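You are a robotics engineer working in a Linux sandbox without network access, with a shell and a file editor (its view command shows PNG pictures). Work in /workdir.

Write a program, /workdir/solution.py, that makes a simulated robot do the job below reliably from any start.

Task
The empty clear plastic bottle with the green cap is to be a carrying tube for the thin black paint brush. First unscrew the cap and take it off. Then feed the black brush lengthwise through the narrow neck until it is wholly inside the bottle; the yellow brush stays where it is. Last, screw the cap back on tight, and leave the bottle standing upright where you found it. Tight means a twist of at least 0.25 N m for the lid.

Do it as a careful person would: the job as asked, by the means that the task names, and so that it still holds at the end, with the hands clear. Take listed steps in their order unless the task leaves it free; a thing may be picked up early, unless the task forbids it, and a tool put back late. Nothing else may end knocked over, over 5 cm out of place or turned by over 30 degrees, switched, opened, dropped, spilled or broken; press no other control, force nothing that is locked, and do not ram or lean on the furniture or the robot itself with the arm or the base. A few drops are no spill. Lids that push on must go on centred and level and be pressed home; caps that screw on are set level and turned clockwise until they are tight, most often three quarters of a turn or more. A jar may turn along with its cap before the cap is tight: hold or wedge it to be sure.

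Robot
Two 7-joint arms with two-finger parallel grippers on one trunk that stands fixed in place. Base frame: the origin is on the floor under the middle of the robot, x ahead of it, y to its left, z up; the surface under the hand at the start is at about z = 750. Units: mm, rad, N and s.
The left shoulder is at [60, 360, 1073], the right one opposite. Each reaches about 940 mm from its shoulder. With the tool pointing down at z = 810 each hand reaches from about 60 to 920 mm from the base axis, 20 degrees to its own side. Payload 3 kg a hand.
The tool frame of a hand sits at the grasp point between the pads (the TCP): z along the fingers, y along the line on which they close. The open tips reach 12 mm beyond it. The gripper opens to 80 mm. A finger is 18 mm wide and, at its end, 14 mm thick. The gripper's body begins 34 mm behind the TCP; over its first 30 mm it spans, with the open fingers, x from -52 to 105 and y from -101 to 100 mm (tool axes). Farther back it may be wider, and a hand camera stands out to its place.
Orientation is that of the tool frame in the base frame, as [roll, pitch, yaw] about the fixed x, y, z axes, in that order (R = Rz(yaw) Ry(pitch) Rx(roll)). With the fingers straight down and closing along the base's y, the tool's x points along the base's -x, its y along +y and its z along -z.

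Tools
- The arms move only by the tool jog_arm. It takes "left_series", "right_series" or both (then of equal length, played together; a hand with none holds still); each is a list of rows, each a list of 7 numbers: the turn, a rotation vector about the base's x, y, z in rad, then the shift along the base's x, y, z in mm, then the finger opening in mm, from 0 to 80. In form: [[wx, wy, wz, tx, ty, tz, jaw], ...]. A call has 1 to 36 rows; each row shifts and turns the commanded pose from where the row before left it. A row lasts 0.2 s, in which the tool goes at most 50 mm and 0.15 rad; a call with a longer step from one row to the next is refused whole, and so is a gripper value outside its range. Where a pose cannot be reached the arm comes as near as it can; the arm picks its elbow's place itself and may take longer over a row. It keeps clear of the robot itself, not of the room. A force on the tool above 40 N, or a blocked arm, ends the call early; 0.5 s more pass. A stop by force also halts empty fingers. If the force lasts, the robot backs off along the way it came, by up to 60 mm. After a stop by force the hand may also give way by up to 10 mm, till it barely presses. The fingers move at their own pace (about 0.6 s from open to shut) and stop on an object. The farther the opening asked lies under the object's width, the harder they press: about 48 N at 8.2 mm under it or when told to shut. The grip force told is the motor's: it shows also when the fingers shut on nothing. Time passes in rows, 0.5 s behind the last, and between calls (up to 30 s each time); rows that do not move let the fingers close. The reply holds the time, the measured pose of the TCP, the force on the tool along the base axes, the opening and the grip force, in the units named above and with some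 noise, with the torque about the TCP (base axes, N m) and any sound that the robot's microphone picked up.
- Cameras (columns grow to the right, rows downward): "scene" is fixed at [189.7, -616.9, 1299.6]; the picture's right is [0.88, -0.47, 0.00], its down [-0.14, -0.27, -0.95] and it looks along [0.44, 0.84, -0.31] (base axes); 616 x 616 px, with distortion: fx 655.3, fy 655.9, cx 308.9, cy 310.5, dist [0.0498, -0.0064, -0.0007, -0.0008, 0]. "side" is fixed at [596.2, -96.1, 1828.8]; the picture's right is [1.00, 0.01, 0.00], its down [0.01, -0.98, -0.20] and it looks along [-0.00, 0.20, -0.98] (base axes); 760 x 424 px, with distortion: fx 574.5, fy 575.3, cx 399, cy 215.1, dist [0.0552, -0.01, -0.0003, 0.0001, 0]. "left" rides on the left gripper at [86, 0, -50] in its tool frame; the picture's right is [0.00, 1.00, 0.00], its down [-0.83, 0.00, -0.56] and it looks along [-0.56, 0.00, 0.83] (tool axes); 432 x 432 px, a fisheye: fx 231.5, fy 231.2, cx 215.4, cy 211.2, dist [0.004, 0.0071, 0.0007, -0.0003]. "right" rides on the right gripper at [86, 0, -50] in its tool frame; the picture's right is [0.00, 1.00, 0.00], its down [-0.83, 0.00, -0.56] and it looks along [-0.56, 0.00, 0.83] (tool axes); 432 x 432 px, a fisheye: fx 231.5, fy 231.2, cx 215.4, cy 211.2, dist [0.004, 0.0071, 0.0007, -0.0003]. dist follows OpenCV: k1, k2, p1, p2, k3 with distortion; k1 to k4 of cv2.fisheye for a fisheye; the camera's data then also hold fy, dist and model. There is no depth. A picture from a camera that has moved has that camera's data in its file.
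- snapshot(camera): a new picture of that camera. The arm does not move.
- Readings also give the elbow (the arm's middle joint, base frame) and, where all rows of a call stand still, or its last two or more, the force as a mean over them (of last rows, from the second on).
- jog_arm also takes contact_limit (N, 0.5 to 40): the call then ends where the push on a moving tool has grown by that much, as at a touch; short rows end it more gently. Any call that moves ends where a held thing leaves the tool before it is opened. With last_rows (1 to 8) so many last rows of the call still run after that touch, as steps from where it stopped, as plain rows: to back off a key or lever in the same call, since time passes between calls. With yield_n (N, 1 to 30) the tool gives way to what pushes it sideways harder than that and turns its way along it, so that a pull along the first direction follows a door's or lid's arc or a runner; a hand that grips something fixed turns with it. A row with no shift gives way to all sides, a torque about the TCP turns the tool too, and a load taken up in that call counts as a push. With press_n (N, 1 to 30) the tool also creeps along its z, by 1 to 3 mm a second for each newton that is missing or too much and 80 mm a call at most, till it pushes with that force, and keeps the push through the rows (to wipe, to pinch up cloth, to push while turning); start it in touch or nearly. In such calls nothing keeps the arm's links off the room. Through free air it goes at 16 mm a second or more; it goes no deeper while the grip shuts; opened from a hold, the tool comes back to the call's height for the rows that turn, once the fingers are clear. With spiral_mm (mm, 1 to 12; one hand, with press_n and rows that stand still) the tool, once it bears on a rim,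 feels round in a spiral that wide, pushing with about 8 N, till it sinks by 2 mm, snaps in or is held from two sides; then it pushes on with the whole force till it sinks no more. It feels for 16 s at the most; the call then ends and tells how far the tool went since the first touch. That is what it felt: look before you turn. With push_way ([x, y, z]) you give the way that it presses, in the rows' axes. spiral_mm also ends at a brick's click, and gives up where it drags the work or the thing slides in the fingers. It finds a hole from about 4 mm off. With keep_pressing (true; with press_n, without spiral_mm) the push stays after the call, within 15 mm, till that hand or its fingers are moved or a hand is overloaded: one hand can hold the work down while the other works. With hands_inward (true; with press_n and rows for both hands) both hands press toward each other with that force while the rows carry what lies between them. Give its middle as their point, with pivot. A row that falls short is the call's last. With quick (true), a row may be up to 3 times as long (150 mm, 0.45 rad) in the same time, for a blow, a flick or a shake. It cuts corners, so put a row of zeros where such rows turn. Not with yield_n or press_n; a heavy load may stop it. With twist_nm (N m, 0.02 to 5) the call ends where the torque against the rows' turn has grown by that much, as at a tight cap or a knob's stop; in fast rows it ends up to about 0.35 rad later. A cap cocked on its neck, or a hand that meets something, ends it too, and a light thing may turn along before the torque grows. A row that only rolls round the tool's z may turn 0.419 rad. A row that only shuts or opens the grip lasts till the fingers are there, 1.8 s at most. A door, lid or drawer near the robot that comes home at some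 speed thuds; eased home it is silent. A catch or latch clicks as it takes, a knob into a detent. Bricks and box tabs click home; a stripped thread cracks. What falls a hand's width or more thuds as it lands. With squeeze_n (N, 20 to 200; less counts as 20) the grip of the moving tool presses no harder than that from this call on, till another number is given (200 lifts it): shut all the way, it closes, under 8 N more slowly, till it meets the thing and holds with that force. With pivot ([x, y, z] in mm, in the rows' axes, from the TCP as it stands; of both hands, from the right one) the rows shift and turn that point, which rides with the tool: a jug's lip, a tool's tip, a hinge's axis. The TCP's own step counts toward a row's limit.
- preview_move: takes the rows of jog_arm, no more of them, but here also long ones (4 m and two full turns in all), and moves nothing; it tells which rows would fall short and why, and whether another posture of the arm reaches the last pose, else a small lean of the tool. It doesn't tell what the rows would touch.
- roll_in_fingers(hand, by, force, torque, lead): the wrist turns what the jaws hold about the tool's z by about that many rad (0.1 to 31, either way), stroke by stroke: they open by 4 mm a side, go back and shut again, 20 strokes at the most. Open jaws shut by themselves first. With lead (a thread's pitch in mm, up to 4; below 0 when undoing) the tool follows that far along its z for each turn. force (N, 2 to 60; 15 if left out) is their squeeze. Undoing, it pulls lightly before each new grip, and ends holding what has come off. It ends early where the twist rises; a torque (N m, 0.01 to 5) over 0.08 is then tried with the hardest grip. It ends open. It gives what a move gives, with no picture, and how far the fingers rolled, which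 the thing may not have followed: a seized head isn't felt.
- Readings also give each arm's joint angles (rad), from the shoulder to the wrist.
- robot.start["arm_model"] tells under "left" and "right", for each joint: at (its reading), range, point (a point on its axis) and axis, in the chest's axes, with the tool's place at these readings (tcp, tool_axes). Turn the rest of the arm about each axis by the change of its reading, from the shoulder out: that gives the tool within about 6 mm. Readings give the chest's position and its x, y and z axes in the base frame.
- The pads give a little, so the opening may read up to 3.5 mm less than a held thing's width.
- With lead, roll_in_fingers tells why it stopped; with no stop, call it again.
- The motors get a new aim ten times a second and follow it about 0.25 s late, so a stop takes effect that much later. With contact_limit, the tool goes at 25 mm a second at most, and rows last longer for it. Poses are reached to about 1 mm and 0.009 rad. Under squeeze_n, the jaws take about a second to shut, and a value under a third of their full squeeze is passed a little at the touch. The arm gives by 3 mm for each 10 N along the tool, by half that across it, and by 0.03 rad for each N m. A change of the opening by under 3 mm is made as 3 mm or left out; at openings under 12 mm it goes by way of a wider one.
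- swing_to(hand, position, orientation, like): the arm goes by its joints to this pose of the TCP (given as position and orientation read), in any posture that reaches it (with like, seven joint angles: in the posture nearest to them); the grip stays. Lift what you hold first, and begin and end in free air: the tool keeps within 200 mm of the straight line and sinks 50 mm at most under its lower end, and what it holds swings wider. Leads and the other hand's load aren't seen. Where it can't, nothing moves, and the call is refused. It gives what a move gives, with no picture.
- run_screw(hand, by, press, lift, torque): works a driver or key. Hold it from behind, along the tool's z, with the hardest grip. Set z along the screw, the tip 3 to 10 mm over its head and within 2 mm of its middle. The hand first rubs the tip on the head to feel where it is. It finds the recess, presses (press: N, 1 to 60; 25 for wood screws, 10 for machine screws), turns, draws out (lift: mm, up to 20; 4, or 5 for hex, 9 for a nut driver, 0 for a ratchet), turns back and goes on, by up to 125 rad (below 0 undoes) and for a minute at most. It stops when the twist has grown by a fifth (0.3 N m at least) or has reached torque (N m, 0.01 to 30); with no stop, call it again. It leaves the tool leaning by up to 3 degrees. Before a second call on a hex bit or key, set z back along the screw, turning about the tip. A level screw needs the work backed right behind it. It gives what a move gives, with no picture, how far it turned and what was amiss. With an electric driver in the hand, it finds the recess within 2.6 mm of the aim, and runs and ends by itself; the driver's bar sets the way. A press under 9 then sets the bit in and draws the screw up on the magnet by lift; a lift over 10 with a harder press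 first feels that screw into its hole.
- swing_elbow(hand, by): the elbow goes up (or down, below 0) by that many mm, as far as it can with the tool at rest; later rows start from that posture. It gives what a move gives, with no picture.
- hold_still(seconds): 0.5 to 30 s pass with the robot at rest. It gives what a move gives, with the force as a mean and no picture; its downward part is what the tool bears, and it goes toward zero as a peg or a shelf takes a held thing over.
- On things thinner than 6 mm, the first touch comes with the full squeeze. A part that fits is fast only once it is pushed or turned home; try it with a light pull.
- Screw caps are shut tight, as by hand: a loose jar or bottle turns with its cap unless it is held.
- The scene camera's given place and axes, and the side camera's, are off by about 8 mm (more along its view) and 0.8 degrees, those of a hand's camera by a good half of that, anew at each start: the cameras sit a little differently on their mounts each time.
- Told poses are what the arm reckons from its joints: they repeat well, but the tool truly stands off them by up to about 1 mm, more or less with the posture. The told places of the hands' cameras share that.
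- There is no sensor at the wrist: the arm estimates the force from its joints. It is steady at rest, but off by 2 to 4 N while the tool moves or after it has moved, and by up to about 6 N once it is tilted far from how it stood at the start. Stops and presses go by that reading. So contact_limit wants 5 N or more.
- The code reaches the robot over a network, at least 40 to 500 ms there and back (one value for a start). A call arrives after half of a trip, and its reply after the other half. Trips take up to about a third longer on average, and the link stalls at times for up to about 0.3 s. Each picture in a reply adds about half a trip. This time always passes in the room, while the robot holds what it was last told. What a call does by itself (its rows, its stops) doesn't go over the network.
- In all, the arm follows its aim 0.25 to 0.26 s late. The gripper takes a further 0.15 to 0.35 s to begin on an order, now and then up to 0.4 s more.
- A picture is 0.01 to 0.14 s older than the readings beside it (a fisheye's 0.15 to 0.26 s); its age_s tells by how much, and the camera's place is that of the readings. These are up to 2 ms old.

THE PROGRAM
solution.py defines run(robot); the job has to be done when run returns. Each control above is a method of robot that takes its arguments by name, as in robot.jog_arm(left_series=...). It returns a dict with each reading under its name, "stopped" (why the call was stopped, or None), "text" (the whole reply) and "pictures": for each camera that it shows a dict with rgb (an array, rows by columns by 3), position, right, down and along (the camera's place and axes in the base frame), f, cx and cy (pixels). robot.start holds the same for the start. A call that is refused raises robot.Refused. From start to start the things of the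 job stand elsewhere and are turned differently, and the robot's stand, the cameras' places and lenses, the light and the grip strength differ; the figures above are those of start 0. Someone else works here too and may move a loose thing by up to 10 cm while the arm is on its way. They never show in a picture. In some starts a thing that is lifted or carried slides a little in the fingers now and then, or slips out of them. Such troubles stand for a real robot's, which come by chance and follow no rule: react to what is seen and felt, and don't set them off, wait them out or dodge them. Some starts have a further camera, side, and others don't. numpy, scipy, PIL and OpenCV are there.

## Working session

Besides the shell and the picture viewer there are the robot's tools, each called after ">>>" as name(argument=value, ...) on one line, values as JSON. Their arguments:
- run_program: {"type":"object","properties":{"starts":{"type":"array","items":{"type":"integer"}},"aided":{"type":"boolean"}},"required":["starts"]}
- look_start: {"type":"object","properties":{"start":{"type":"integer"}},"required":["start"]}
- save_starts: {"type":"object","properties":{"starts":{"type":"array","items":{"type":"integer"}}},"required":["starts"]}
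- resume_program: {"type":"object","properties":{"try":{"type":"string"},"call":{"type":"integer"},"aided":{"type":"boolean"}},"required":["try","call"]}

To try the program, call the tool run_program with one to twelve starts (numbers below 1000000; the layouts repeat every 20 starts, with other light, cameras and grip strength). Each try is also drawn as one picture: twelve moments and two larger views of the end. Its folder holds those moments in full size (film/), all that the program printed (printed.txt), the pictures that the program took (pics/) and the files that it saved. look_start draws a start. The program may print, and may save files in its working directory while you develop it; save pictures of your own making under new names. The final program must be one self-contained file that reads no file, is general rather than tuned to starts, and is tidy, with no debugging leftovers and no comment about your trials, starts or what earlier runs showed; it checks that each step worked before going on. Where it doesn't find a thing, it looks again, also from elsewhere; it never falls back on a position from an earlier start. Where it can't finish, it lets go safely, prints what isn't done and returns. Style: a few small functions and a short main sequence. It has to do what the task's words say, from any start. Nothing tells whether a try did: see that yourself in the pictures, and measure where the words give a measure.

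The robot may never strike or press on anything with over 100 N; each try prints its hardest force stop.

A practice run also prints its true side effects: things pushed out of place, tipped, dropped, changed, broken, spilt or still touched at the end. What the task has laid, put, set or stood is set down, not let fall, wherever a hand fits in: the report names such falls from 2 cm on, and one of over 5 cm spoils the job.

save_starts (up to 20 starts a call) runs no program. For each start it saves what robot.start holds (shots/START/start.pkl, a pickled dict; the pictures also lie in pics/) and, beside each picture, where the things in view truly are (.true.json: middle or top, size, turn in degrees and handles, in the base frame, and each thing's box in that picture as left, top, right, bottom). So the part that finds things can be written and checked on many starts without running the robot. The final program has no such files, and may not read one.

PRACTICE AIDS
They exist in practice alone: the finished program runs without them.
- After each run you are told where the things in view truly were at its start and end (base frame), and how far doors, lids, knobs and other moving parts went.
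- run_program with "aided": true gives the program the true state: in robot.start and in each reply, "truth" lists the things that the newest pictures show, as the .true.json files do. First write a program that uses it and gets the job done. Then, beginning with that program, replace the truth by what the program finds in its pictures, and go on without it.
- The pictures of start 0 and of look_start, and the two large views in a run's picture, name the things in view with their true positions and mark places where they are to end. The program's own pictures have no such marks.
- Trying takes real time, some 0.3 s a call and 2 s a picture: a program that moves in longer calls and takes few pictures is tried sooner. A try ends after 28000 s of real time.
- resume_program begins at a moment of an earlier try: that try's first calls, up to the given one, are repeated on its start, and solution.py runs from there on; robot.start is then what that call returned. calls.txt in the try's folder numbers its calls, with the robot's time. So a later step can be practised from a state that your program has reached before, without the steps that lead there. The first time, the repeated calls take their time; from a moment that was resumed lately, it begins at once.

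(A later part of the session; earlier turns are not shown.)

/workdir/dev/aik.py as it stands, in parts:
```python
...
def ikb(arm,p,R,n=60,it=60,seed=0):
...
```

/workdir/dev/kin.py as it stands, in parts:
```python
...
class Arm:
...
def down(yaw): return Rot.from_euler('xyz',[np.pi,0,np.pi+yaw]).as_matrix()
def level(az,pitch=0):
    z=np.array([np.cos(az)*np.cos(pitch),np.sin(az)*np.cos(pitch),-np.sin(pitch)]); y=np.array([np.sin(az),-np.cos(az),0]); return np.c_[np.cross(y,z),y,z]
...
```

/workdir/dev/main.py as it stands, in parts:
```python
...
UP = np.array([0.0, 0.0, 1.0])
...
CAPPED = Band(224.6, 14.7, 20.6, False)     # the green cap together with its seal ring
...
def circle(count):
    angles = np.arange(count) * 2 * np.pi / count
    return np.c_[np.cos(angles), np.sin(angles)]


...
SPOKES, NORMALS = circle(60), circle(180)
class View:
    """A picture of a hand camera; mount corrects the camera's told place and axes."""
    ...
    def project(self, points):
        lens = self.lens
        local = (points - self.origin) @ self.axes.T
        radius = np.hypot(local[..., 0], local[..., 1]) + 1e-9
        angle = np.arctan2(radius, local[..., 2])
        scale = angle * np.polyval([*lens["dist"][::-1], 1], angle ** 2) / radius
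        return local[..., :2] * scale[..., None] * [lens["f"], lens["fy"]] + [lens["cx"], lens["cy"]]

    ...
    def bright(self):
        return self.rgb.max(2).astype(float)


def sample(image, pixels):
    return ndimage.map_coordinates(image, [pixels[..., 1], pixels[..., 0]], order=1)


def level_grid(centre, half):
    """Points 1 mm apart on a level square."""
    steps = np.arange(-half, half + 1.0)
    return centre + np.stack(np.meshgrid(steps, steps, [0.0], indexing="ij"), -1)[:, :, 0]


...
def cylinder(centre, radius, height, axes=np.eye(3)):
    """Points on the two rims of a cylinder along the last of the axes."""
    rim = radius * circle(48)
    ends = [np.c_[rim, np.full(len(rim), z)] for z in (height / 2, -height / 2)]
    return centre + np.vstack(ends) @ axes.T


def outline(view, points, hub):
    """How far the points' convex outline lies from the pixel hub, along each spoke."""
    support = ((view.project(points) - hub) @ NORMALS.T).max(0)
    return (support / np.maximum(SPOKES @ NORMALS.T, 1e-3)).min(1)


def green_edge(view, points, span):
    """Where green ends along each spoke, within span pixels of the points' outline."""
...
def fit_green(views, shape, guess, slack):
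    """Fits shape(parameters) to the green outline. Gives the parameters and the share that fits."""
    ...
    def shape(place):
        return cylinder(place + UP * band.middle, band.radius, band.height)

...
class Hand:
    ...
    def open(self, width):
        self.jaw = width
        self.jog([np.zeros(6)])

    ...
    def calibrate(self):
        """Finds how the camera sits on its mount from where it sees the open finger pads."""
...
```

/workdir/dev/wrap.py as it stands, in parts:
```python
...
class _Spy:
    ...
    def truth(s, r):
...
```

>>> run_program(starts=[1,2,3,7,9,12,15,16], aided=true)

```text
start 1: the program ran to its end; ended at 110 s after 63 calls; force stops 0; side effects: soda/cap is still touched; picture: runs/008_start1/film.png
truly, at the start (base frame, mm): soda bottle middle [679.0, -210.0, 866.0], turned -180.0 degrees; black paint brush middle [480.0, 200.0, 753.0], turned 180.0 degrees; lid middle [679.0, -210.0, 978.0], turned -180.0 degrees
truly, at the end (base frame, mm): soda bottle middle [679.0, -211.0, 866.0], turned 180.0 degrees; black paint brush middle [480.0, 200.0, 753.0], turned 180.0 degrees; lid middle [654.0, -443.0, 1037.0], turned -112.0 degrees; yellow paint brush middle [620.0, 240.0, 753.0], turned 180.0 degrees
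Not done: the left hand shut to 0.0 mm
['SETBACK the left hand shut to 0.0 mm']

start 2: the program ran to its end; ended at 214 s after 110 calls; force stops 0; side effects: none; picture: runs/008_start2/film.png
truly, at the start (base frame, mm): soda bottle middle [408.0, -231.0, 866.0], turned -144.0 degrees; black paint brush middle [480.0, 100.0, 753.0], turned -180.0 degrees; lid middle [408.0, -231.0, 978.0], turned -144.0 degrees
truly, at the end (base frame, mm): soda bottle middle [409.0, -232.0, 866.0], turned -147.0 degrees; black paint brush middle [415.0, -230.0, 844.0], turned -14.0 degrees; lid middle [409.0, -232.0, 978.0], turned 36.0 degrees; yellow paint brush middle [620.0, 140.0, 753.0], turned -180.0 degrees

start 3: the program ran to its end; ended at 201 s after 104 calls; force stops 0; side effects: soda is still touched; soda/cap is still touched; picture: runs/008_start3/film.png
truly, at the start (base frame, mm): soda bottle middle [487.0, -243.0, 866.0], turned -89.0 degrees; black paint brush middle [530.0, 100.0, 753.0], turned -180.0 degrees; lid middle [487.0, -243.0, 978.0], turned -89.0 degrees
truly, at the end (base frame, mm): soda bottle middle [500.0, -237.0, 866.0], turned -79.0 degrees; black paint brush middle [402.0, -187.0, 753.0], turned 34.0 degrees; lid middle [500.0, -239.0, 991.0], turned -175.0 degrees; yellow paint brush middle [670.0, 140.0, 753.0], turned -180.0 degrees
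Not done: the cap does not go onto the neck
['SETBACK the cap does not go onto the neck']

start 7: the program ran to its end; ended at 161 s after 90 calls; force stops 0; side effects: soda tipped; soda was pushed out of place; soda/cap is still touched; picture: runs/008_start7/film.png
truly, at the start (base frame, mm): soda bottle middle [570.0, -54.0, 866.0], turned 154.0 degrees; black paint brush middle [480.0, 150.0, 753.0], turned 180.0 degrees; lid middle [570.0, -54.0, 978.0], turned 154.0 degrees
truly, at the end (base frame, mm): soda bottle middle [511.0, 86.0, 782.0], turned -146.0 degrees; black paint brush middle [619.0, -27.0, 753.0], turned -19.0 degrees; lid middle [649.0, -279.0, 1037.0], turned 43.0 degrees; yellow paint brush middle [620.0, 190.0, 753.0], turned 180.0 degrees
Not done: the bottle is not where it was seen
['SETBACK the bottle is not where it was seen']

start 9: the program ran to its end; ended at 194 s after 110 calls; force stops 0; side effects: soda is still touched; soda/cap is still touched; picture: runs/008_start9/film.png
truly, at the start (base frame, mm): soda bottle middle [451.0, -34.0, 866.0], turned 62.0 degrees; black paint brush middle [480.0, 150.0, 753.0], turned -180.0 degrees; lid middle [451.0, -34.0, 978.0], turned 62.0 degrees
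truly, at the end (base frame, mm): soda bottle middle [452.0, -33.0, 867.0], turned 61.0 degrees; black paint brush middle [506.0, -6.0, 753.0], turned -23.0 degrees; lid middle [452.0, -32.0, 982.0], turned -16.0 degrees; yellow paint brush middle [620.0, 190.0, 753.0], turned -180.0 degrees
Not done: the cap does not go onto the neck
['SETBACK the cap does not go onto the neck']

start 12: the program ran to its end; ended at 138 s after 62 calls; force stops 0; side effects: soda/cap is still touched; picture: runs/008_start12/film.png
truly, at the start (base frame, mm): soda bottle middle [625.0, -161.0, 866.0], turned 54.0 degrees; black paint brush middle [480.0, 100.0, 753.0], turned 180.0 degrees; lid middle [625.0, -161.0, 978.0], turned 54.0 degrees
truly, at the end (base frame, mm): soda bottle middle [626.0, -162.0, 866.0], turned 53.0 degrees; black paint brush middle [480.0, 100.0, 753.0], turned 180.0 degrees; lid middle [659.0, -398.0, 1038.0], turned -60.0 degrees; yellow paint brush middle [620.0, 140.0, 753.0], turned 180.0 degrees
Not done: the left hand shut to 0.0 mm
['SETBACK the left hand shut to 0.0 mm']

start 15: the program ran to its end; ended at 30 s after 18 calls; force stops 0; side effects: none; picture: runs/008_start15/film.png
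truly, at the start (base frame, mm): soda bottle middle [377.0, -90.0, 866.0], turned -4.0 degrees; black paint brush middle [480.0, 150.0, 753.0], turned -180.0 degrees; lid middle [377.0, -90.0, 978.0], turned -4.0 degrees
truly, at the end (base frame, mm): soda bottle middle [377.0, -90.0, 866.0], turned -4.0 degrees; black paint brush middle [480.0, 150.0, 753.0], turned -180.0 degrees; lid middle [377.0, -90.0, 978.0], turned -4.0 degrees; yellow paint brush middle [620.0, 190.0, 753.0], turned -180.0 degrees
Not done: the bottle is not where it was seen
['SETBACK the bottle is not where it was seen']

start 16: the program ran to its end; ended at 222 s after 108 calls; force stops 0; side effects: none; picture: runs/008_start16/film.png
truly, at the start (base frame, mm): soda bottle middle [443.0, -126.0, 866.0], turned -123.0 degrees; black paint brush middle [480.0, 200.0, 753.0], turned -180.0 degrees; lid middle [443.0, -126.0, 978.0], turned -123.0 degrees
truly, at the end (base frame, mm): soda bottle middle [442.0, -124.0, 866.0], turned -125.0 degrees; black paint brush middle [444.0, -119.0, 844.0], turned -7.0 degrees; lid middle [442.0, -124.0, 979.0], turned -120.0 degrees; yellow paint brush middle [620.0, 240.0, 753.0], turned -180.0 degrees
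```

```bash
cd /workdir; cat > dev/lg.sh <<'E'
#!/bin/bash
# lg.sh run pattern : compact log lines
sed -e 's/ q \[[^]]*\]//' -e 's/ Tz [-0-9.]*//' -e 's/; the commanded pose is now the measured one//' /workdir/runs/$1/log.txt | awk -v p="$2" '/^ *[0-9]+ /{on=($0~p)} on||/SETBACK|REFUSED/' | cut -c1-${3:-200}
E
chmod +x dev/lg.sh; for s in 1 12; do echo == $s; dev/lg.sh 008_start$s 'pick_brush' | tail -12; done; echo == 7; dev/lg.sh 008_start7 'pick_brush|feed|park' | grep -v -e fit_green | tail -48
```

```text
== 1
 56 pick_brush snap left #12
      truth soda[679, -211, 866] y180 t0  | blac[480, 200, 753] y180 t89  | lid[654, -443, 1037] y-112 t0 inR[0.8, 0.1, 5.5]
       see_brush [[479.91, 112.0, 752.97], [480.1, 247.0, 752.97]]
 57 t101 pick_brush jog_ L [480.4, 227.6, 864.0] w 79.7 F [-1.0, 1.6, 2.0]   
 59 pick_brush snap left #13
      truth soda[679, -211, 866] y180 t0  | blac[480, 200, 753] y180 t89  | lid[654, -443, 1037] y-112 t0 inR[0.8, 0.1, 5.4]
       see_brush [[415.01, 376.01, 752.97], [557.01, 376.04, 752.97]]
 60 t106 pick_brush jog_ L [568.4, 376.0, 772.6] w 25.9 F [-0.1, 0.5, -0.4]   
 61 t108 pick_brush jog_ L [568.6, 376.0, 762.3] w 25.9 F [-0.5, -0.8, 1.7] {'contact_limit': 5}  STOP stopped in row 7 (left hand): the force on the tool changed by as much as was asked; the commande
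 62 t109 pick_brush jog_ L [568.6, 376.0, 762.3] w 25.9 F [-0.7, -0.8, 1.5]   
 63 t110 pick_brush jog_ L [568.5, 376.1, 763.1] w 0.0 F [-0.5, -0.6, -1.1] {'squeeze_n': 30}  
SETBACK the left hand shut to 0.0 mm
== 12
 55 pick_brush snap left #12
      truth soda[626, -162, 866] y53 t0  | blac[480, 100, 753] y180 t89  | lid[659, -398, 1038] y-60 t0 inR[-0.6, 0.2, 4.4]
       see_brush [[478.61, 11.0, 752.17], [479.98, 146.02, 752.17]]
 56 t127 pick_brush jog_ L [479.4, 125.9, 863.3] w 79.9 F [0.2, 0.4, 1.7]   
 58 pick_brush snap left #13
      truth soda[626, -162, 866] y53 t0  | blac[480, 100, 753] y180 t89  | lid[659, -398, 1038] y-60 t0 inR[-0.6, 0.2, 4.4]
       see_brush [[554.3, 275.11, 752.17], [413.3, 275.04, 752.17]]
 59 t133 pick_brush jog_ L [400.9, 275.2, 771.9] w 25.9 F [1.2, 0.7, 0.9]   
 60 t136 pick_brush jog_ L [401.4, 275.2, 762.5] w 25.9 F [0.7, 0.4, 0.9] {'contact_limit': 5}  STOP stopped in row 7 (left hand): the force on the tool changed by as much as was asked; the commanded 
 61 t137 pick_brush jog_ L [401.4, 275.2, 762.5] w 25.9 F [0.9, 0.4, 1.2]   
 62 t138 pick_brush jog_ L [400.9, 275.9, 763.3] w 0.0 F [1.3, 0.6, 0.5] {'squeeze_n': 30}  
SETBACK the left hand shut to 0.0 mm
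== 7
 42 t88 park_cap jog_ R [649.3, -277.8, 1044.4] w 30.8 F [-0.3, 0.8, 2.0]   
 43 t93 park_cap jog_ R [649.0, -277.7, 1043.8] w 30.8 F [2.4, 0.1, 1.5]   
 45 park_cap snap right #10
      truth soda[570, -54, 867] y153 t0  | blac[480, 150, 753] y180 t89  | lid[649, -279, 1037] y43 t0 inR[1.1, -0.8, 6.8]
 49 t105 pick_brush jog_ L [450.4, 250.0, 1120.6] w 79.8 F [1.6, -0.5, 0.8]   
 50 t106 pick_brush jog_ L [479.1, 169.9, 1050.3] w 79.8 F [0.9, 1.2, 2.1]   
 52 pick_brush snap left #11
      truth soda[570, -55, 866] y154 t0  | blac[480, 150, 753] y180 t89  | lid[649, -279, 1037] y43 t0 inR[1.1, -0.8, 6.8]
       see_brush [[479.42, 61.0, 753.69], [480.18, 196.01, 753.69]]
 53 t112 pick_brush jog_ L [480.8, 175.8, 930.1] w 79.8 F [0.8, 0.6, 2.6]   
 55 pick_brush snap left #12
      truth soda[570, -55, 866] y154 t0  | blac[480, 150, 753] y180 t89  | lid[649, -278, 1037] y43 t0 inR[0.3, -0.2, 6.8]
       see_brush [[479.6, 62.51, 753.69], [480.37, 196.51, 753.69]]
 56 t114 pick_brush jog_ L [480.0, 177.3, 865.3] w 79.8 F [0.7, -0.1, 1.5]   
 58 pick_brush snap left #13
      truth soda[570, -55, 866] y154 t0  | blac[480, 150, 753] y180 t89  | lid[649, -279, 1037] y43 t0 inR[1.1, -0.8, 6.8]
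       see_brush [[479.69, 62.51, 753.69], [480.75, 196.52, 753.69]]
 59 t117 pick_brush jog_ L [480.3, 208.0, 773.2] w 49.9 F [-0.3, 0.1, 2.2]   
 60 t117 pick_brush jog_ L [481.6, 208.8, 772.7] w 25.9 F [1.6, 0.1, 2.3]   
 61 t118 pick_brush jog_ L [480.7, 208.4, 774.2] w 25.9 F [1.6, 1.3, 1.3]   
 62 t120 pick_brush jog_ L [480.7, 208.1, 762.7] w 25.9 F [0.6, 1.7, 2.7] {'contact_limit': 5}  STOP stopped in row 8 (left hand): the force on the tool changed by as much as was asked; the commanded 
 63 t121 pick_brush jog_ L [480.2, 208.2, 763.8] w 25.9 F [0.5, 1.1, 2.1]   
 64 t123 pick_brush jog_ L [480.2, 208.3, 763.7] w 4.5 F [0.6, 1.1, 2.0] {'squeeze_n': 30}  
 66 pick_brush snap left #14
      truth soda[570, -55, 866] y154 t0  | blac[480, 150, 753] y180 t89 inL[-58.3, 0.3, 10.9] | lid[649, -279, 1037] y43 t0 inR[1.1, -0.8, 6.8]
 67 t125 pick_brush jog_ L [480.0, 208.2, 803.0] w 4.5 F [1.5, 0.4, 1.5]   
 69 pick_brush snap left #15
      truth soda[570, -55, 866] y154 t0  | blac[480, 150, 792] y180 t89 inL[-58.1, 0.3, 11.0] | lid[649, -278, 1037] y43 t0 inR[0.3, -0.2, 6.8]
 70 t130 feed_brush jog_ L [480.3, 208.5, 1170.4] w 4.5 F [1.2, -0.3, 1.4]   
 71 t135 feed_brush jog_ L [450.1, 250.5, 1171.0] w 4.5 F [2.1, 1.0, 1.5]   
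 72 t140 feed_brush jog_ L [450.3, 250.1, 1170.5] w 4.5 F [3.3, 0.6, 5.3]   
 73 t142 feed_brush jog_ L [548.8, 94.1, 1003.6] w 4.5 F [2.3, 1.4, 4.0]   
 75 feed_brush snap left #16
      truth soda[570, -55, 866] y154 t0  | blac[551, 78, 946] y7 t6 inL[-57.7, 0.0, 16.7] | lid[649, -279, 1037] y43 t0 inR[1.1, -0.8, 6.8]
       see_bottle None
 76 t146 feed_brush jog_ L [557.5, 25.8, 1159.3] w 4.5 F [4.2, 0.0, 4.7]   
 78 feed_brush snap left #17
      truth soda[570, -55, 866] y154 t0  | blac[560, 10, 1102] y7 t6 inL[-57.1, -0.1, 16.4] | lid[649, -279, 1037] y43 t0 inR[1.1, -0.8, 6.8]
       see_bottle None
 79 t148 feed_brush jog_ L [568.9, -43.3, 1149.4] w 4.5 F [3.3, 0.5, 4.9]   
 81 feed_brush snap left #18
      truth soda[570, -55, 866] y154 t0  | blac[571, -60, 1092] y7 t6 inL[-57.5, 0.1, 17.0] | lid[649, -278, 1037] y43 t0 inR[0.3, -0.2, 6.7]
 82 t154 feed_brush jog_ L [568.9, -43.7, 997.8] w 4.5 F [3.1, 0.8, 8.2]   
 83 t155 feed_brush jog_ L [568.4, -43.5, 997.4] w 16.5 F [3.6, 1.6, 8.8]   
 85 feed_brush snap left #19
      truth soda[560, -37, 868] y155 t10  | blac[619, -27, 753] y-19 t89  | lid[649, -279, 1037] y43 t0 inR[1.1, -0.8, 6.8]
 86 t157 feed_brush jog_ L [554.5, 56.2, 1016.8] w 16.5 F [3.0, -0.1, 5.3]   
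SETBACK the bottle is not where it was seen
```

```bash
cd /workdir; for s in 2 16 3 9; do echo == $s; dev/lg.sh 008_start$s 'pick_brush|feed' | grep -e inL -e see_bottle -e STOP | sed -e 's/.*| blac/blac/' -e 's/| lid.*inR/inR/' | cut -c1-150; done;  for s in 2 16 3 9; do echo == $s; dev/lg.sh 008_start$s 'put_cap' 230 | sed -e 's/| blac.*| lid/lid/' ; done; dev/lg.sh 008_start15 hold_b
```

```text
== 2
 62 t114 pick_brush jog_ L [479.6, 158.9, 763.2] w 25.4 F [-0.9, 0.5, 2.2] {'contact_limit': 5}  STOP stopped in row 7 (left hand): the force on the t
blac[480, 100, 753] y-180 t90 inL[-58.9, 0.5, 11.3] inR[0.9, -0.6, 6.4]
blac[480, 100, 792] y-180 t90 inL[-58.9, 0.2, 11.8] inR[0.4, 0.2, 6.4]
blac[438, -94, 944] y-13 t1 inL[-59.3, 0.3, 11.2] inR[0.4, 0.2, 6.4]
       see_bottle None
blac[423, -164, 1099] y-13 t1 inL[-59.8, -0.0, 11.7] inR[0.9, -0.6, 6.4]
       see_bottle None
blac[409, -231, 1091] y-12 t1 inL[-59.9, -0.2, 11.7] inR[0.7, -0.5, 6.4]
== 16
 58 t120 pick_brush jog_ L [480.3, 257.5, 762.4] w 25.9 F [0.2, -0.2, 2.1] {'contact_limit': 5}  STOP stopped in row 7 (left hand): the force on the t
blac[480, 200, 753] y180 t89 inL[-57.3, -0.1, 9.9] inR[-0.3, 0.4, 5.6]
blac[480, 200, 792] y180 t89 inL[-57.5, 0.4, 10.4] inR[-0.3, 0.4, 5.6]
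blac[454, 13, 945] y-4 t0 inL[-57.3, 0.5, 10.3] inR[-0.4, 0.4, 5.6]
       see_bottle None
blac[448, -57, 1101] y-5 t0 inL[-57.0, -0.5, 10.1] inR[-0.4, 0.4, 5.6]
       see_bottle None
blac[443, -127, 1093] y-4 t0 inL[-56.5, -0.4, 10.2] inR[-0.3, 0.4, 5.6]
== 3
 59 t121 pick_brush jog_ L [529.3, 158.4, 762.4] w 26.0 F [-0.6, 2.4, 2.2] {'contact_limit': 5}  STOP stopped in row 7 (left hand): the force on the t
blac[530, 100, 753] y-180 t90 inL[-58.2, 0.7, 10.8] inR[-0.1, 0.0, 5.8]
blac[529, 100, 793] y-180 t90 inL[-58.3, 0.2, 10.5] inR[-0.1, -0.1, 5.8]
blac[504, -105, 946] y-8 t1 inL[-58.0, 0.6, 10.5] inR[-0.1, 0.0, 5.8]
       see_bottle None
blac[495, -175, 1100] y-8 t1 inL[-58.5, -0.2, 10.9] inR[-0.1, 0.0, 5.8]
       see_bottle None
blac[486, -243, 1090] y-8 t1 inL[-58.2, -0.5, 10.9] inR[0.6, 0.7, 5.8]
== 9
 66 t127 pick_brush jog_ L [479.0, 210.3, 762.1] w 26.0 F [0.5, -0.7, 0.2] {'contact_limit': 5}  STOP stopped in row 8 (left hand): the force on the t
blac[479, 150, 753] y180 t89 inL[-59.1, 0.8, 10.5] inR[1.5, -0.6, 10.9]
blac[479, 151, 792] y180 t89 inL[-58.8, -0.0, 11.1] inR[1.5, -0.6, 10.9]
blac[450, 101, 947] y2 t6 inL[-57.7, -0.4, 15.8] inR[1.4, -0.5, 10.9]
       see_bottle None
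blac[452, 31, 1102] y2 t6 inL[-57.1, -0.0, 16.1] inR[1.5, -0.6, 10.9]
       see_bottle None
blac[456, -39, 1090] y2 t6 inL[-57.9, -0.9, 16.1] inR[1.5, -0.6, 10.9]
== 2
 96 t170 put_cap_on jog_ R [409.1, -229.0, 1034.0] w 30.7 F [2.9, 0.5, 0.7]   
 97 t170 put_cap_on jog_ R [409.1, -228.3, 1034.7] w 30.7 F [2.6, 0.1, -0.3]   
 99 put_cap_on snap right #22
      truth soda[408, -230, 867] y-145 t0  lid[408, -229, 1028] y-51 t0 inR[0.9, 0.7, 6.6]
       fit_green [[409.05, -230.29, 750.42], 0.75]
       see_bottle [409.05, -230.29, 750.42]
100 t173 put_cap_on jog_ R [408.3, -230.0, 1004.7] w 30.7 F [1.4, 0.8, -0.9]   
101 t174 put_cap_on jog_ R [409.9, -230.4, 1004.1] w 30.7 F [1.0, 1.5, -2.3]   
102 t175 put_cap_on jog_ R [408.8, -229.9, 1004.4] w 30.7 F [1.7, 1.2, -1.5]   
103 t177 put_cap_on jog_ R [409.3, -229.6, 987.8] w 30.7 F [1.3, -0.9, 0.3] {'contact_limit': 5}  STOP stopped in row 10 (right hand): the force on the tool changed by as much as was asked; the commanded pose now lies on the row's
104 t205 put_cap_on roll R [409.2, -229.3, 985.8] w 47.8 F [2.4, 2.2, 2.5] {'by': 15, 'force': 30, 'lead': 3, 'torque': 0.45} ['fingers rolled: 4.712', 'strokes: 4'] STOP the twist at the wrist rose to the torque asked for
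105 t207 put_cap_on jog_ R [409.3, -228.8, 1030.8] w 59.8 F [1.6, -0.3, 0.3]   
107 put_cap_on snap right #23
      truth soda[408, -231, 867] y-147 t1  lid[408, -230, 979] y36 t1 
== 16
 94 t175 put_cap_on jog_ R [443.0, -125.4, 1033.7] w 30.5 F [-0.4, -1.6, 1.1]   
 96 put_cap_on snap right #22
      truth soda[443, -126, 867] y-123 t0  lid[443, -125, 1029] y152 t0 inR[-0.7, 0.2, 5.5]
       fit_green [[442.28, -127.73, 749.88], 0.75]
       see_bottle [442.28, -127.73, 749.88]
 97 t178 put_cap_on jog_ R [442.5, -127.8, 1003.3] w 30.5 F [-0.6, -1.0, 0.9]   
 98 t178 put_cap_on jog_ R [442.0, -127.0, 1004.3] w 30.5 F [-0.1, -1.8, 0.6]   
 99 t179 put_cap_on jog_ R [442.5, -128.1, 1004.5] w 30.5 F [-0.5, -0.5, 0.8]   
100 t181 put_cap_on jog_ R [442.5, -128.1, 996.5] w 30.5 F [-1.4, -2.4, 2.2] {'contact_limit': 5}  STOP stopped in row 6 (right hand): the force on the tool changed by as much as was asked; the commanded pose now lies on the row's
101 t185 put_cap_on jog_ R [443.1, -126.7, 987.3] w 30.5 F [-0.3, -1.2, 0.8] {'press_n': 8, 'spiral_mm': 4} ['the right tool went since the first touch: [0.6, 0.9, -9.2]'] STOP stopped in row 3 (right hand): it sank and bears agai
102 t213 put_cap_on roll R [443.0, -126.3, 984.7] w 47.8 F [-2.2, -1.8, 0.2] {'by': 15, 'force': 30, 'lead': 3, 'torque': 0.45} ['fingers rolled: 4.468', 'strokes: 4'] STOP the twist at the wrist rose to the torque asked for
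103 t215 put_cap_on jog_ R [442.8, -126.5, 1029.2] w 59.7 F [-1.2, -1.2, 0.2]   
105 put_cap_on snap right #23
      truth soda[443, -125, 867] y-125 t1  lid[444, -126, 979] y-120 t1 
== 3
 95 t176 put_cap_on jog_ R [499.9, -233.8, 1034.2] w 30.5 F [0.3, -0.9, -1.0]   
 96 t177 put_cap_on jog_ R [499.5, -235.2, 1035.6] w 30.5 F [0.1, -1.3, -1.6]   
 97 t178 put_cap_on jog_ R [500.1, -234.0, 1034.4] w 30.5 F [0.1, -1.0, -1.2]   
 99 put_cap_on snap right #22
      truth soda[500, -237, 867] y-79 t0  lid[500, -234, 1029] y-175 t0 inR[-0.1, 0.1, 5.4]
       fit_green [[498.7, -238.48, 750.66], 0.72]
       see_bottle [498.7, -238.48, 750.66]
100 t180 put_cap_on jog_ R [498.3, -238.1, 1005.0] w 30.5 F [-0.1, 1.0, 1.6]   
101 t181 put_cap_on jog_ R [498.6, -238.5, 1005.0] w 30.5 F [0.0, 0.6, 1.0]   
102 t182 put_cap_on jog_ R [498.6, -238.4, 1003.7] w 30.5 F [-0.2, 0.8, 1.2]   
103 t184 put_cap_on jog_ R [499.6, -238.2, 996.4] w 30.5 F [0.9, 0.4, 1.7] {'contact_limit': 5}  STOP stopped in row 7 (right hand): the force on the tool changed by as much as was asked; the commanded pose now lies on the row's l
104 t201 put_cap_on jog_ R [499.9, -239.2, 996.1] w 30.5 F [-1.2, -0.6, 6.5] {'press_n': 8, 'spiral_mm': 4} ['the right tool went since the first touch: [0.4, -0.3, 0.0]'] 
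SETBACK the cap does not go onto the neck
== 9
102 t180 put_cap_on jog_ R [451.4, -31.3, 1035.1] w 30.2 F [1.8, -2.3, 0.5]   
103 t181 put_cap_on jog_ R [452.1, -31.8, 1035.2] w 30.2 F [1.7, -2.4, 0.3]   
105 put_cap_on snap right #23
      truth soda[452, -34, 867] y62 t0  lid[452, -33, 1024] y-15 t0 inR[1.2, 0.0, 11.2]
       fit_green [[452.97, -33.68, 751.13], 0.73]
       see_bottle [452.97, -33.68, 751.13]
106 t183 put_cap_on jog_ R [452.8, -33.2, 1004.5] w 30.2 F [-0.3, 0.0, 1.3]   
107 t184 put_cap_on jog_ R [453.2, -33.8, 1005.3] w 30.2 F [-0.7, 0.2, 0.5]   
108 t185 put_cap_on jog_ R [453.2, -33.6, 1005.5] w 30.2 F [-0.5, 0.3, 0.1]   
109 t186 put_cap_on jog_ R [453.6, -33.5, 1002.3] w 30.2 F [-0.4, 0.6, 0.8] {'contact_limit': 5}  STOP stopped in row 4 (right hand): the force on the tool changed by as much as was asked; the commanded pose now lies on the row's 
110 t194 put_cap_on jog_ R [451.6, -30.5, 992.9] w 30.2 F [-0.2, -0.1, 0.3] {'press_n': 8, 'spiral_mm': 4} ['the right tool went since the first touch: [-1.9, 2.9, -9.0]'] STOP stopped in row 3 (right hand): it sank and bears agai
SETBACK the cap does not go onto the neck
 15 t27 hold_bottle jog_ L [395.6, 48.6, 1020.7] w 80.0 F [1.1, -1.7, -0.7]   
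 16 t28 hold_bottle jog_ L [391.4, 19.7, 1020.1] w 80.0 F [0.9, -1.7, -0.5]   
 18 hold_bottle snap left #5
      truth soda[377, -90, 866] y-4 t0  | blac[480, 150, 753] y-180 t89  | lid[377, -90, 978] y-4 t0 
       fit_green [[376.47, -88.42, 750.68], 0.58]
       see_bottle None
SETBACK the bottle is not where it was seen
```

```bash
cd /workdir; cat > dev/mont.py <<'E'
"""mont.py out cols zoom x0,y0,x1,y1 run:idx ..."""
import sys,pickle,numpy as np,cv2
out,cols,z,box=sys.argv[1],int(sys.argv[2]),float(sys.argv[3]),[int(a) for a in sys.argv[4].split(',')]
ims=[]
for a in sys.argv[5:]:
    r,i=a.split(':'); L=pickle.load(open(f'/workdir/runs/{r}/log.pkl','rb'))
    for k in i.split(','):
        im=L[int(k)][2]['rgb'][box[1]:box[3],box[0]:box[2]]
        im=np.ascontiguousarray(cv2.resize(im,None,fx=z,fy=z,interpolation=cv2.INTER_CUBIC)); cv2.putText(im,r[2:]+':'+k,(3,12),0,.4,(255,255,0)); ims.append(im)
while len(ims)%cols: ims.append(ims[0]*0)
cv2.imwrite(out,np.vstack([np.hstack(ims[i:i+cols]) for i in range(0,len(ims),cols)])[...,::-1])
E
python3 dev/mont.py /tmp/a.png 3 1 0,0,432,432 008_start2:15,16,17,18,19,20 008_start7:16,17,18; python3 dev/mont.py /tmp/b.png 3 2.2 120,170,312,400 008_start2:9,22 008_start9:9,23 008_start3:22 008_start16:22
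```

```text
(no output)
```

View /tmp/a.png

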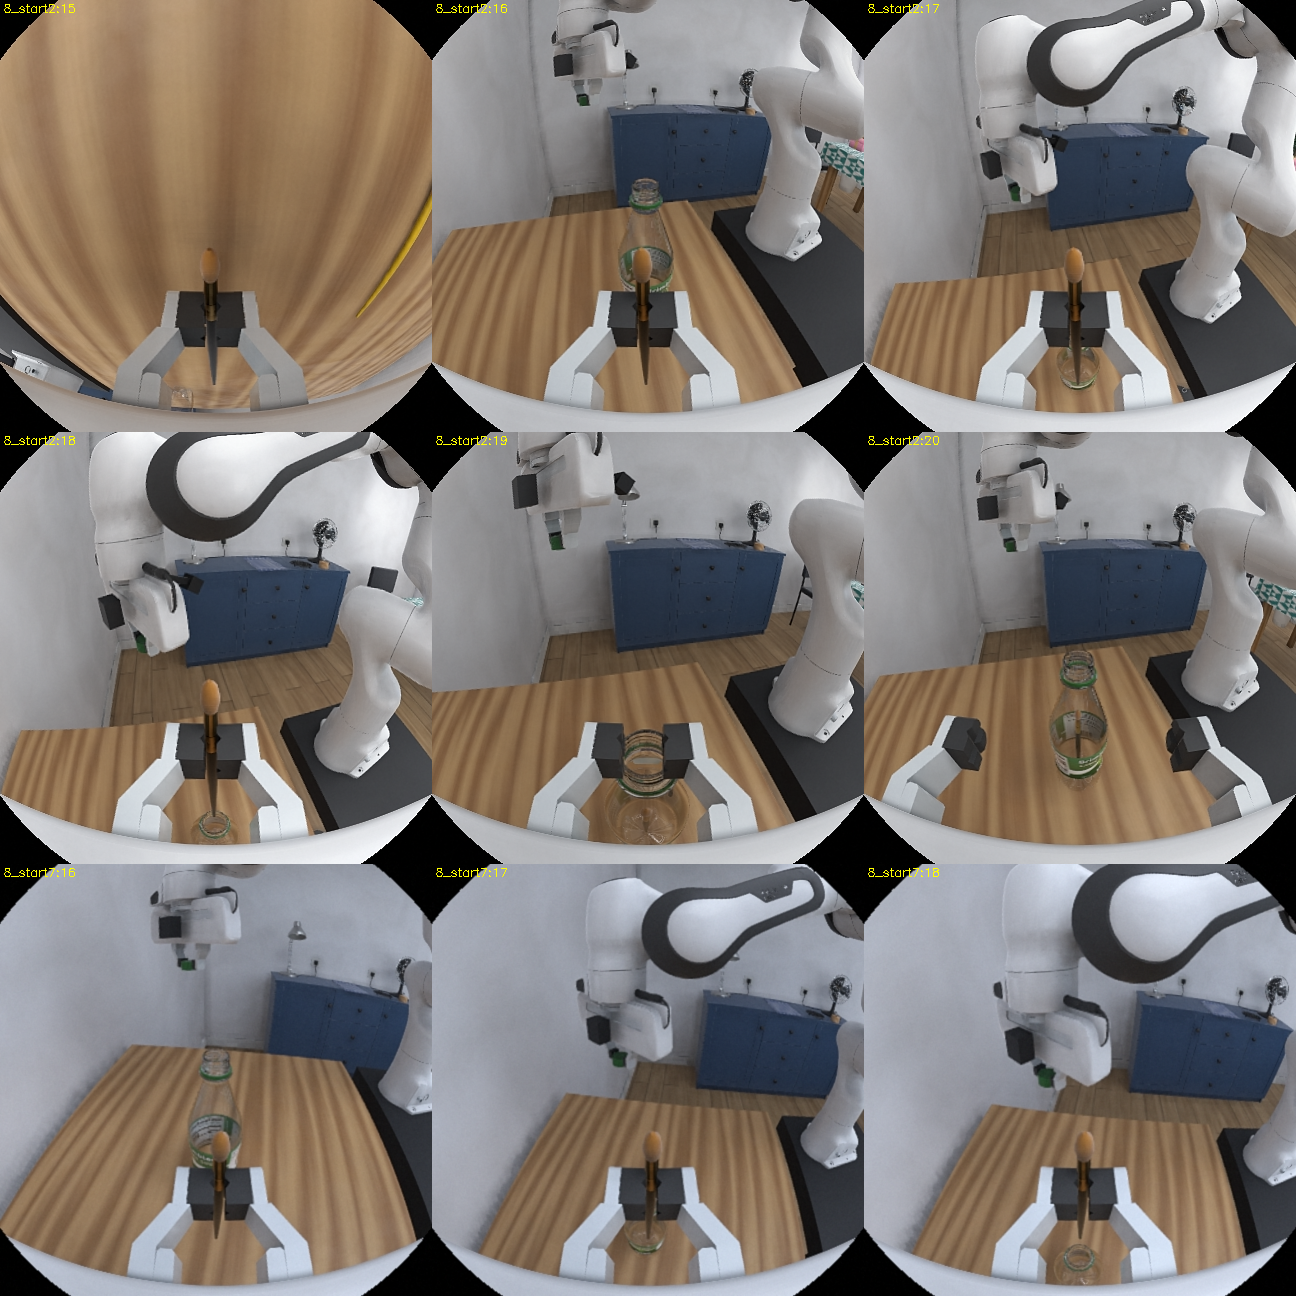

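View /tmp/b.png

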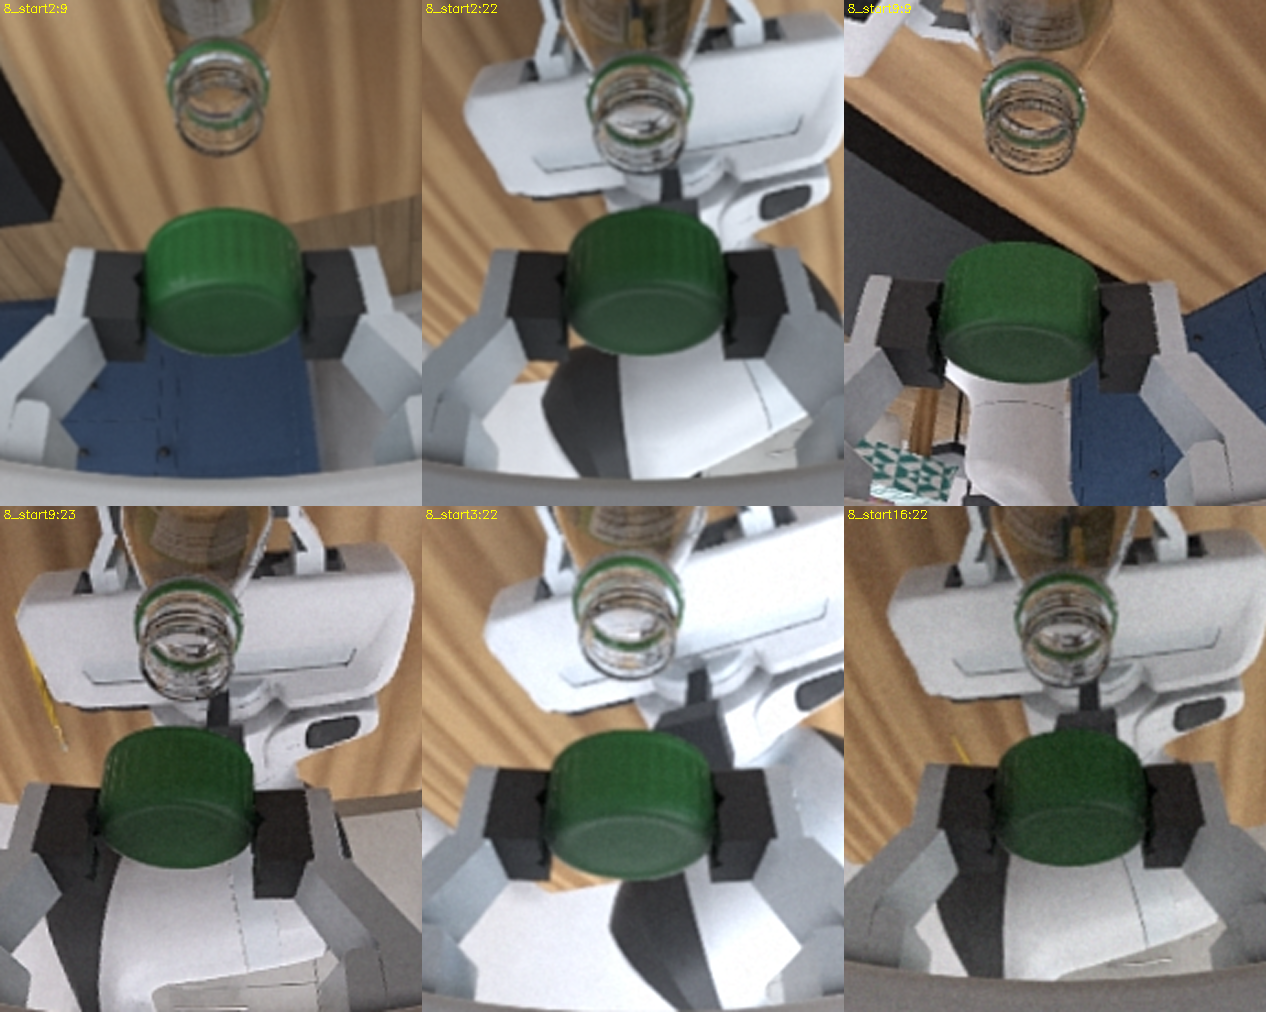

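```bash
cd /workdir
cat dev/kin.py; cat > /tmp/f.py <<'E'
import sys; sys.path.insert(0,'/workdir/dev')
from aik import *
R_=Arm('right'); print(R_.lim.round(2).tolist()); print(Arm('left').lim.round(2).tolist())
offs=np.arange(0.25,2.6,0.25)
print('   ',' '.join('%5.2f'%o for o in offs))
for d in (200,250,300,350,400,500,600,700,800,850,900):
    out=[]
    for o in offs:
        b=0.4
        R=level(b+o,0); ms=[]
        for back,z in((0,866),(100,866),(120,1000)):
            p=np.array([60+d*np.cos(b),-360+d*np.sin(b),z])-back*R[:,2]
            q,m=ikb(R_,p,R,n=24); ms.append(m)
        out.append('  -  ' if min(ms)<0 else '%5.2f'%min(ms))
    print(d,' '.join(out))
E
cd dev; python3 /tmp/f.py
```

```text
import pickle, numpy as np
from scipy.spatial.transform import Rotation as Rot
from scipy.optimize import least_squares
S=pickle.load(open('/workdir/shots/0/start.pkl','rb'))
def rod(a,t):
    K=np.array([[0,-a[2],a[1]],[a[2],0,-a[0]],[-a[1],a[0],0]]);return np.eye(3)+np.sin(t)*K+(1-np.cos(t))*K@K
class Arm:
    def __init__(s,side,S=S):
        m=S['arm_model'][side]; c=np.array(S['chest position'])
        s.q0=np.array(m['at']); s.lim=np.array(m['range']); s.pt=np.array(m['point'])+c
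        s.ax=np.array(m['axis']); s.ax/=np.linalg.norm(s.ax,axis=1)[:,None]
        s.p=np.array(m['tcp'])+c; s.R=np.array(m['tool_axes']).T
    def fk(s,q):
        R=np.eye(3);t=np.zeros(3);P=[];A=[]
        for i in range(7):
            P.append(R@s.pt[i]+t);A.append(R@s.ax[i])
            r=rod(s.ax[i],q[i]-s.q0[i]); t=t+R@(s.pt[i]-r@s.pt[i]); R=R@r
        return R@s.p+t,R@s.R,np.array(P),np.array(A)
    def ik(s,p,R,q,it=100):
        q=np.array(q,float); mid=s.lim.mean(1); half=(s.lim[:,1]-s.lim[:,0])/2
        for k in range(it):
            pp,RR,P,A=s.fk(q)
            e=np.r_[(p-pp)/300,Rot.from_matrix(R@RR.T).as_rotvec()]
            J=np.vstack([np.cross(A,pp-P).T/300,A.T])
            Jp=J.T@np.linalg.inv(J@J.T+1e-3*np.eye(6))
            g=-((q-mid)/half)**5
            dq=Jp@e+(np.eye(7)-Jp@J)@g*(0.3 if k<it-15 else 0)
            dq*=min(1,0.3/np.abs(dq).max())
            q=np.clip(q+dq,s.lim[:,0],s.lim[:,1])
        return q,np.linalg.norm(e[:3])*300+np.linalg.norm(e[3:])*300
    def margin(s,q): return np.minimum(q-s.lim[:,0],s.lim[:,1]-q)
def down(yaw): return Rot.from_euler('xyz',[np.pi,0,np.pi+yaw]).as_matrix()
def level(az,pitch=0):
    z=np.array([np.cos(az)*np.cos(pitch),np.sin(az)*np.cos(pitch),-np.sin(pitch)]); y=np.array([np.sin(az),-np.cos(az),0]); return np.c_[np.cross(y,z),y,z]
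if __name__=='__main__':
    np.set_printoptions(precision=2,suppress=True,linewidth=200)
    L,Rr=Arm('left'),Arm('right')
    print(level(0))
    for b in [(782,-27),(679,-231),(645,-271),(753,-160),(570,-54),(451,-34),(377,-90),(357,-121),(337,-244),(408,-305),(300,0),(400,60),(720,-330),(280,-330)]:
        az=np.arctan2(b[1]-360,b[0]-60)
        print(b,'distL %.0f distR %.0f'%(np.hypot(b[0]-60,b[1]-360),np.hypot(b[0]-60,b[1]+360)))
        for z,back in [(840,0),(840,90),(995,0),(1170,0)]:
            R=level(az);p=np.array([*b,z])-back*R[:,2]
            q,e=L.ik(p,R,[-az,0.3,0,1.8,0,-0.3,-3.0]); print('   L',z,back,q,'err %.1f'%e,'m %.2f'%L.margin(q).min(),L.fk(q)[2][3].round())
        for z in (980,1080):
            az=np.arctan2(b[1]+360,b[0]-60)
            q,e=Rr.ik(np.array([*b,z]),down(az),[az,0,0,1.7,0,1.5,0]); print('   R',z,q,'err %.1f'%e,'m %.2f'%Rr.margin(q).min())
[[-2.86, 2.86], [-1.73, 1.73], [-2.86, 2.86], [0.1, 3.04], [-2.86, 2.86], [-0.58, 3.12], [-3.65, 2.08]]
[[-2.86, 2.86], [-1.73, 1.73], [-2.86, 2.86], [0.1, 3.04], [-2.86, 2.86], [-0.58, 3.12], [-3.65, 2.08]]
     0.25  0.50  0.75  1.00  1.25  1.50  1.75  2.00  2.25  2.50
200   -     -    0.02  0.12  0.26  0.37  0.47  0.55  0.62  0.68
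250   -     -    0.04  0.16  0.29  0.45  0.57  0.68  0.74  0.81
300   -     -    0.03  0.23  0.37  0.54  0.66  0.78  0.89  0.88
350   -    0.02  0.04  0.28  0.47  0.63  0.79  0.91  0.87  0.78
400   -    0.13  0.09  0.34  0.58  0.74  0.91  0.87  0.75  0.62
500  0.06  0.13  0.29  0.54  0.82  0.96  0.81  0.62  0.30   -  
600  0.32  0.42  0.56  0.79  0.94  0.76  0.53   -     -     -  
700  0.28  0.69  0.86  0.88  0.75  0.46   -     -     -     -  
800  0.28  0.70  0.72  0.61  0.39   -     -     -     -     -  
850  0.30  0.60  0.56  0.38   -     -     -     -     -     -  
900  0.33  0.40   -     -     -     -     -     -     -     -  
```

```bash
cd /workdir
cp dev/main.py dev/main_planA.py
cat > /tmp/r.py <<'E'
import sys; sys.path.insert(0,'/workdir/dev')
import pickle, numpy as np, cv2
from main_planA import *
def mount(L,i):
    w,cam,pic,r,t=L[i]
    class H(Hand):
        def __init__(s): s.side=cam; s.readings=r; s.mount=np.zeros(6)
        def look(s): return View(pic,s.mount)
    h=H(); h.calibrate(); return h.mount
ims=[]
for s in (15,2,7,12):
  L=pickle.load(open(f'/workdir/runs/008_start{s}/log.pkl','rb'))
  for i in (5,6):
    if i>=len(L): ims.append(ims[0]*0); continue
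    v=View(L[i][2],mount(L,0)); t=[x for x in L[i][4] if x['name']=='lid'][0]['centre']
    foot=np.array([t[0],t[1],750.5]); shape=lambda p: cylinder(p+UP*CAPPED.middle,CAPPED.radius,CAPPED.height)
    f,sh=fit_green([v],shape,foot,np.array([10,10,.02])); print(s,i,(f-foot).round(1),round(sh,2))
    hub,reach,ok=green_edge(v,shape(f),2.5)
    u,w=(hub-40).astype(int); w=max(w,0); im=cv2.resize(v.rgb[w:w+80,u:u+80],None,fx=4,fy=4,interpolation=cv2.INTER_CUBIC)
    for d,r,o,m in zip(SPOKES,reach,ok,outline(v,shape(f),hub)):
        cv2.circle(im,tuple(((hub+d*r-[u,w]+.5)*4).astype(int)),1,(255,0,0) if o else (255,255,0),-1)
        cv2.circle(im,tuple(((hub+d*m-[u,w]+.5)*4).astype(int)),1,(255,255,255),-1)
    ims.append(im)
cv2.imwrite('/tmp/a.png',np.vstack([np.hstack(ims[0::2]),np.hstack(ims[1::2])])[...,::-1])
E
python3 /tmp/r.py
```

```text
15 5 [-0.5  1.4  0. ] 0.58
2 5 [0.7 1.5 0. ] 0.65
2 6 [ 8.5 25.5 -0. ] 0.28
7 5 [-0.1  1.4  0. ] 0.93
7 6 [-1.1 -1.5 -0. ] 0.5
12 5 [1.4 1.9 0. ] 1.0
12 6 [-1.  -1.5  0. ] 0.55
```

View /tmp/a.png

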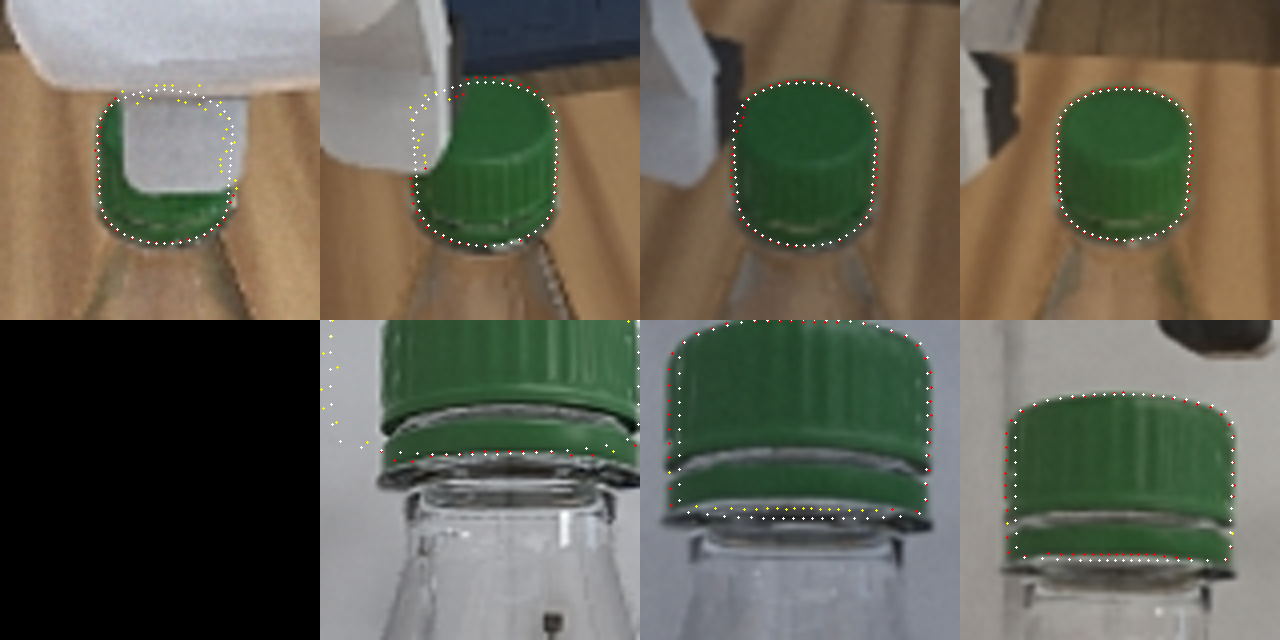

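```bash
cd /workdir; cat > dev/util.py <<'E'
import sys; sys.path.insert(0,'/workdir/dev')
import pickle, numpy as np, cv2, glob
import main as M
from main import *
np.set_printoptions(precision=2,suppress=True,linewidth=200)
def mount(e):
    w,cam,pic,r,t=e
    class H(M.Hand):
        def __init__(s): s.side=cam; s.readings=r; s.mount=np.zeros(6)
        def look(s): return M.View(pic,s.mount)
    h=H(); h.calibrate(); return h.mount
def load(run):
    L=pickle.load(open(f'/workdir/runs/{run}/log.pkl','rb')); m={}
    for e in L:
        if e[1] not in m: m[e[1]]=mount(e)
    out=[]
    for w,cam,pic,r,t in L:
        v=M.View(pic,m[cam]); v.where=w; v.cam=cam; v.r=r; v.truth={x['name'][:3]:x for x in t or []}
        v.p=np.array(r[cam+'_position']); v.R=Rotation.from_euler('xyz',r[cam+'_orientation']).as_matrix(); out.append(v)
    return out
def tile(ims,cols,out='/tmp/a.png'):
    ims=[i if i.ndim==3 else np.dstack([i]*3) for i in ims]
    while len(ims)%cols: ims.append(ims[0]*0)
    cv2.imwrite(out,np.vstack([np.hstack(ims[i:i+cols]) for i in range(0,len(ims),cols)]).clip(0,255).astype(np.uint8)[...,::-1])
E
cat > /tmp/r.py <<'E'
import sys; sys.path.insert(0,'/workdir/dev')
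from util import *
ims=[]
for s in (1,12):
    v=load(f'008_start{s}')[13]; c=np.array(v.truth['bla']['centre'],float)
    grid=level_grid(c,200); light=sample(v.bright(),v.project(grid)); d=1-light/(ndimage.grey_closing(light,size=15)+1)
    p=v.project(grid).astype(np.float32)
    ims+=[cv2.resize(v.rgb,(401,401)),cv2.remap(v.rgb,p[...,0],p[...,1],1),(d>0.42)*255.]
tile(ims,3)
E
python3 /tmp/r.py
```

```text
(no output)
```

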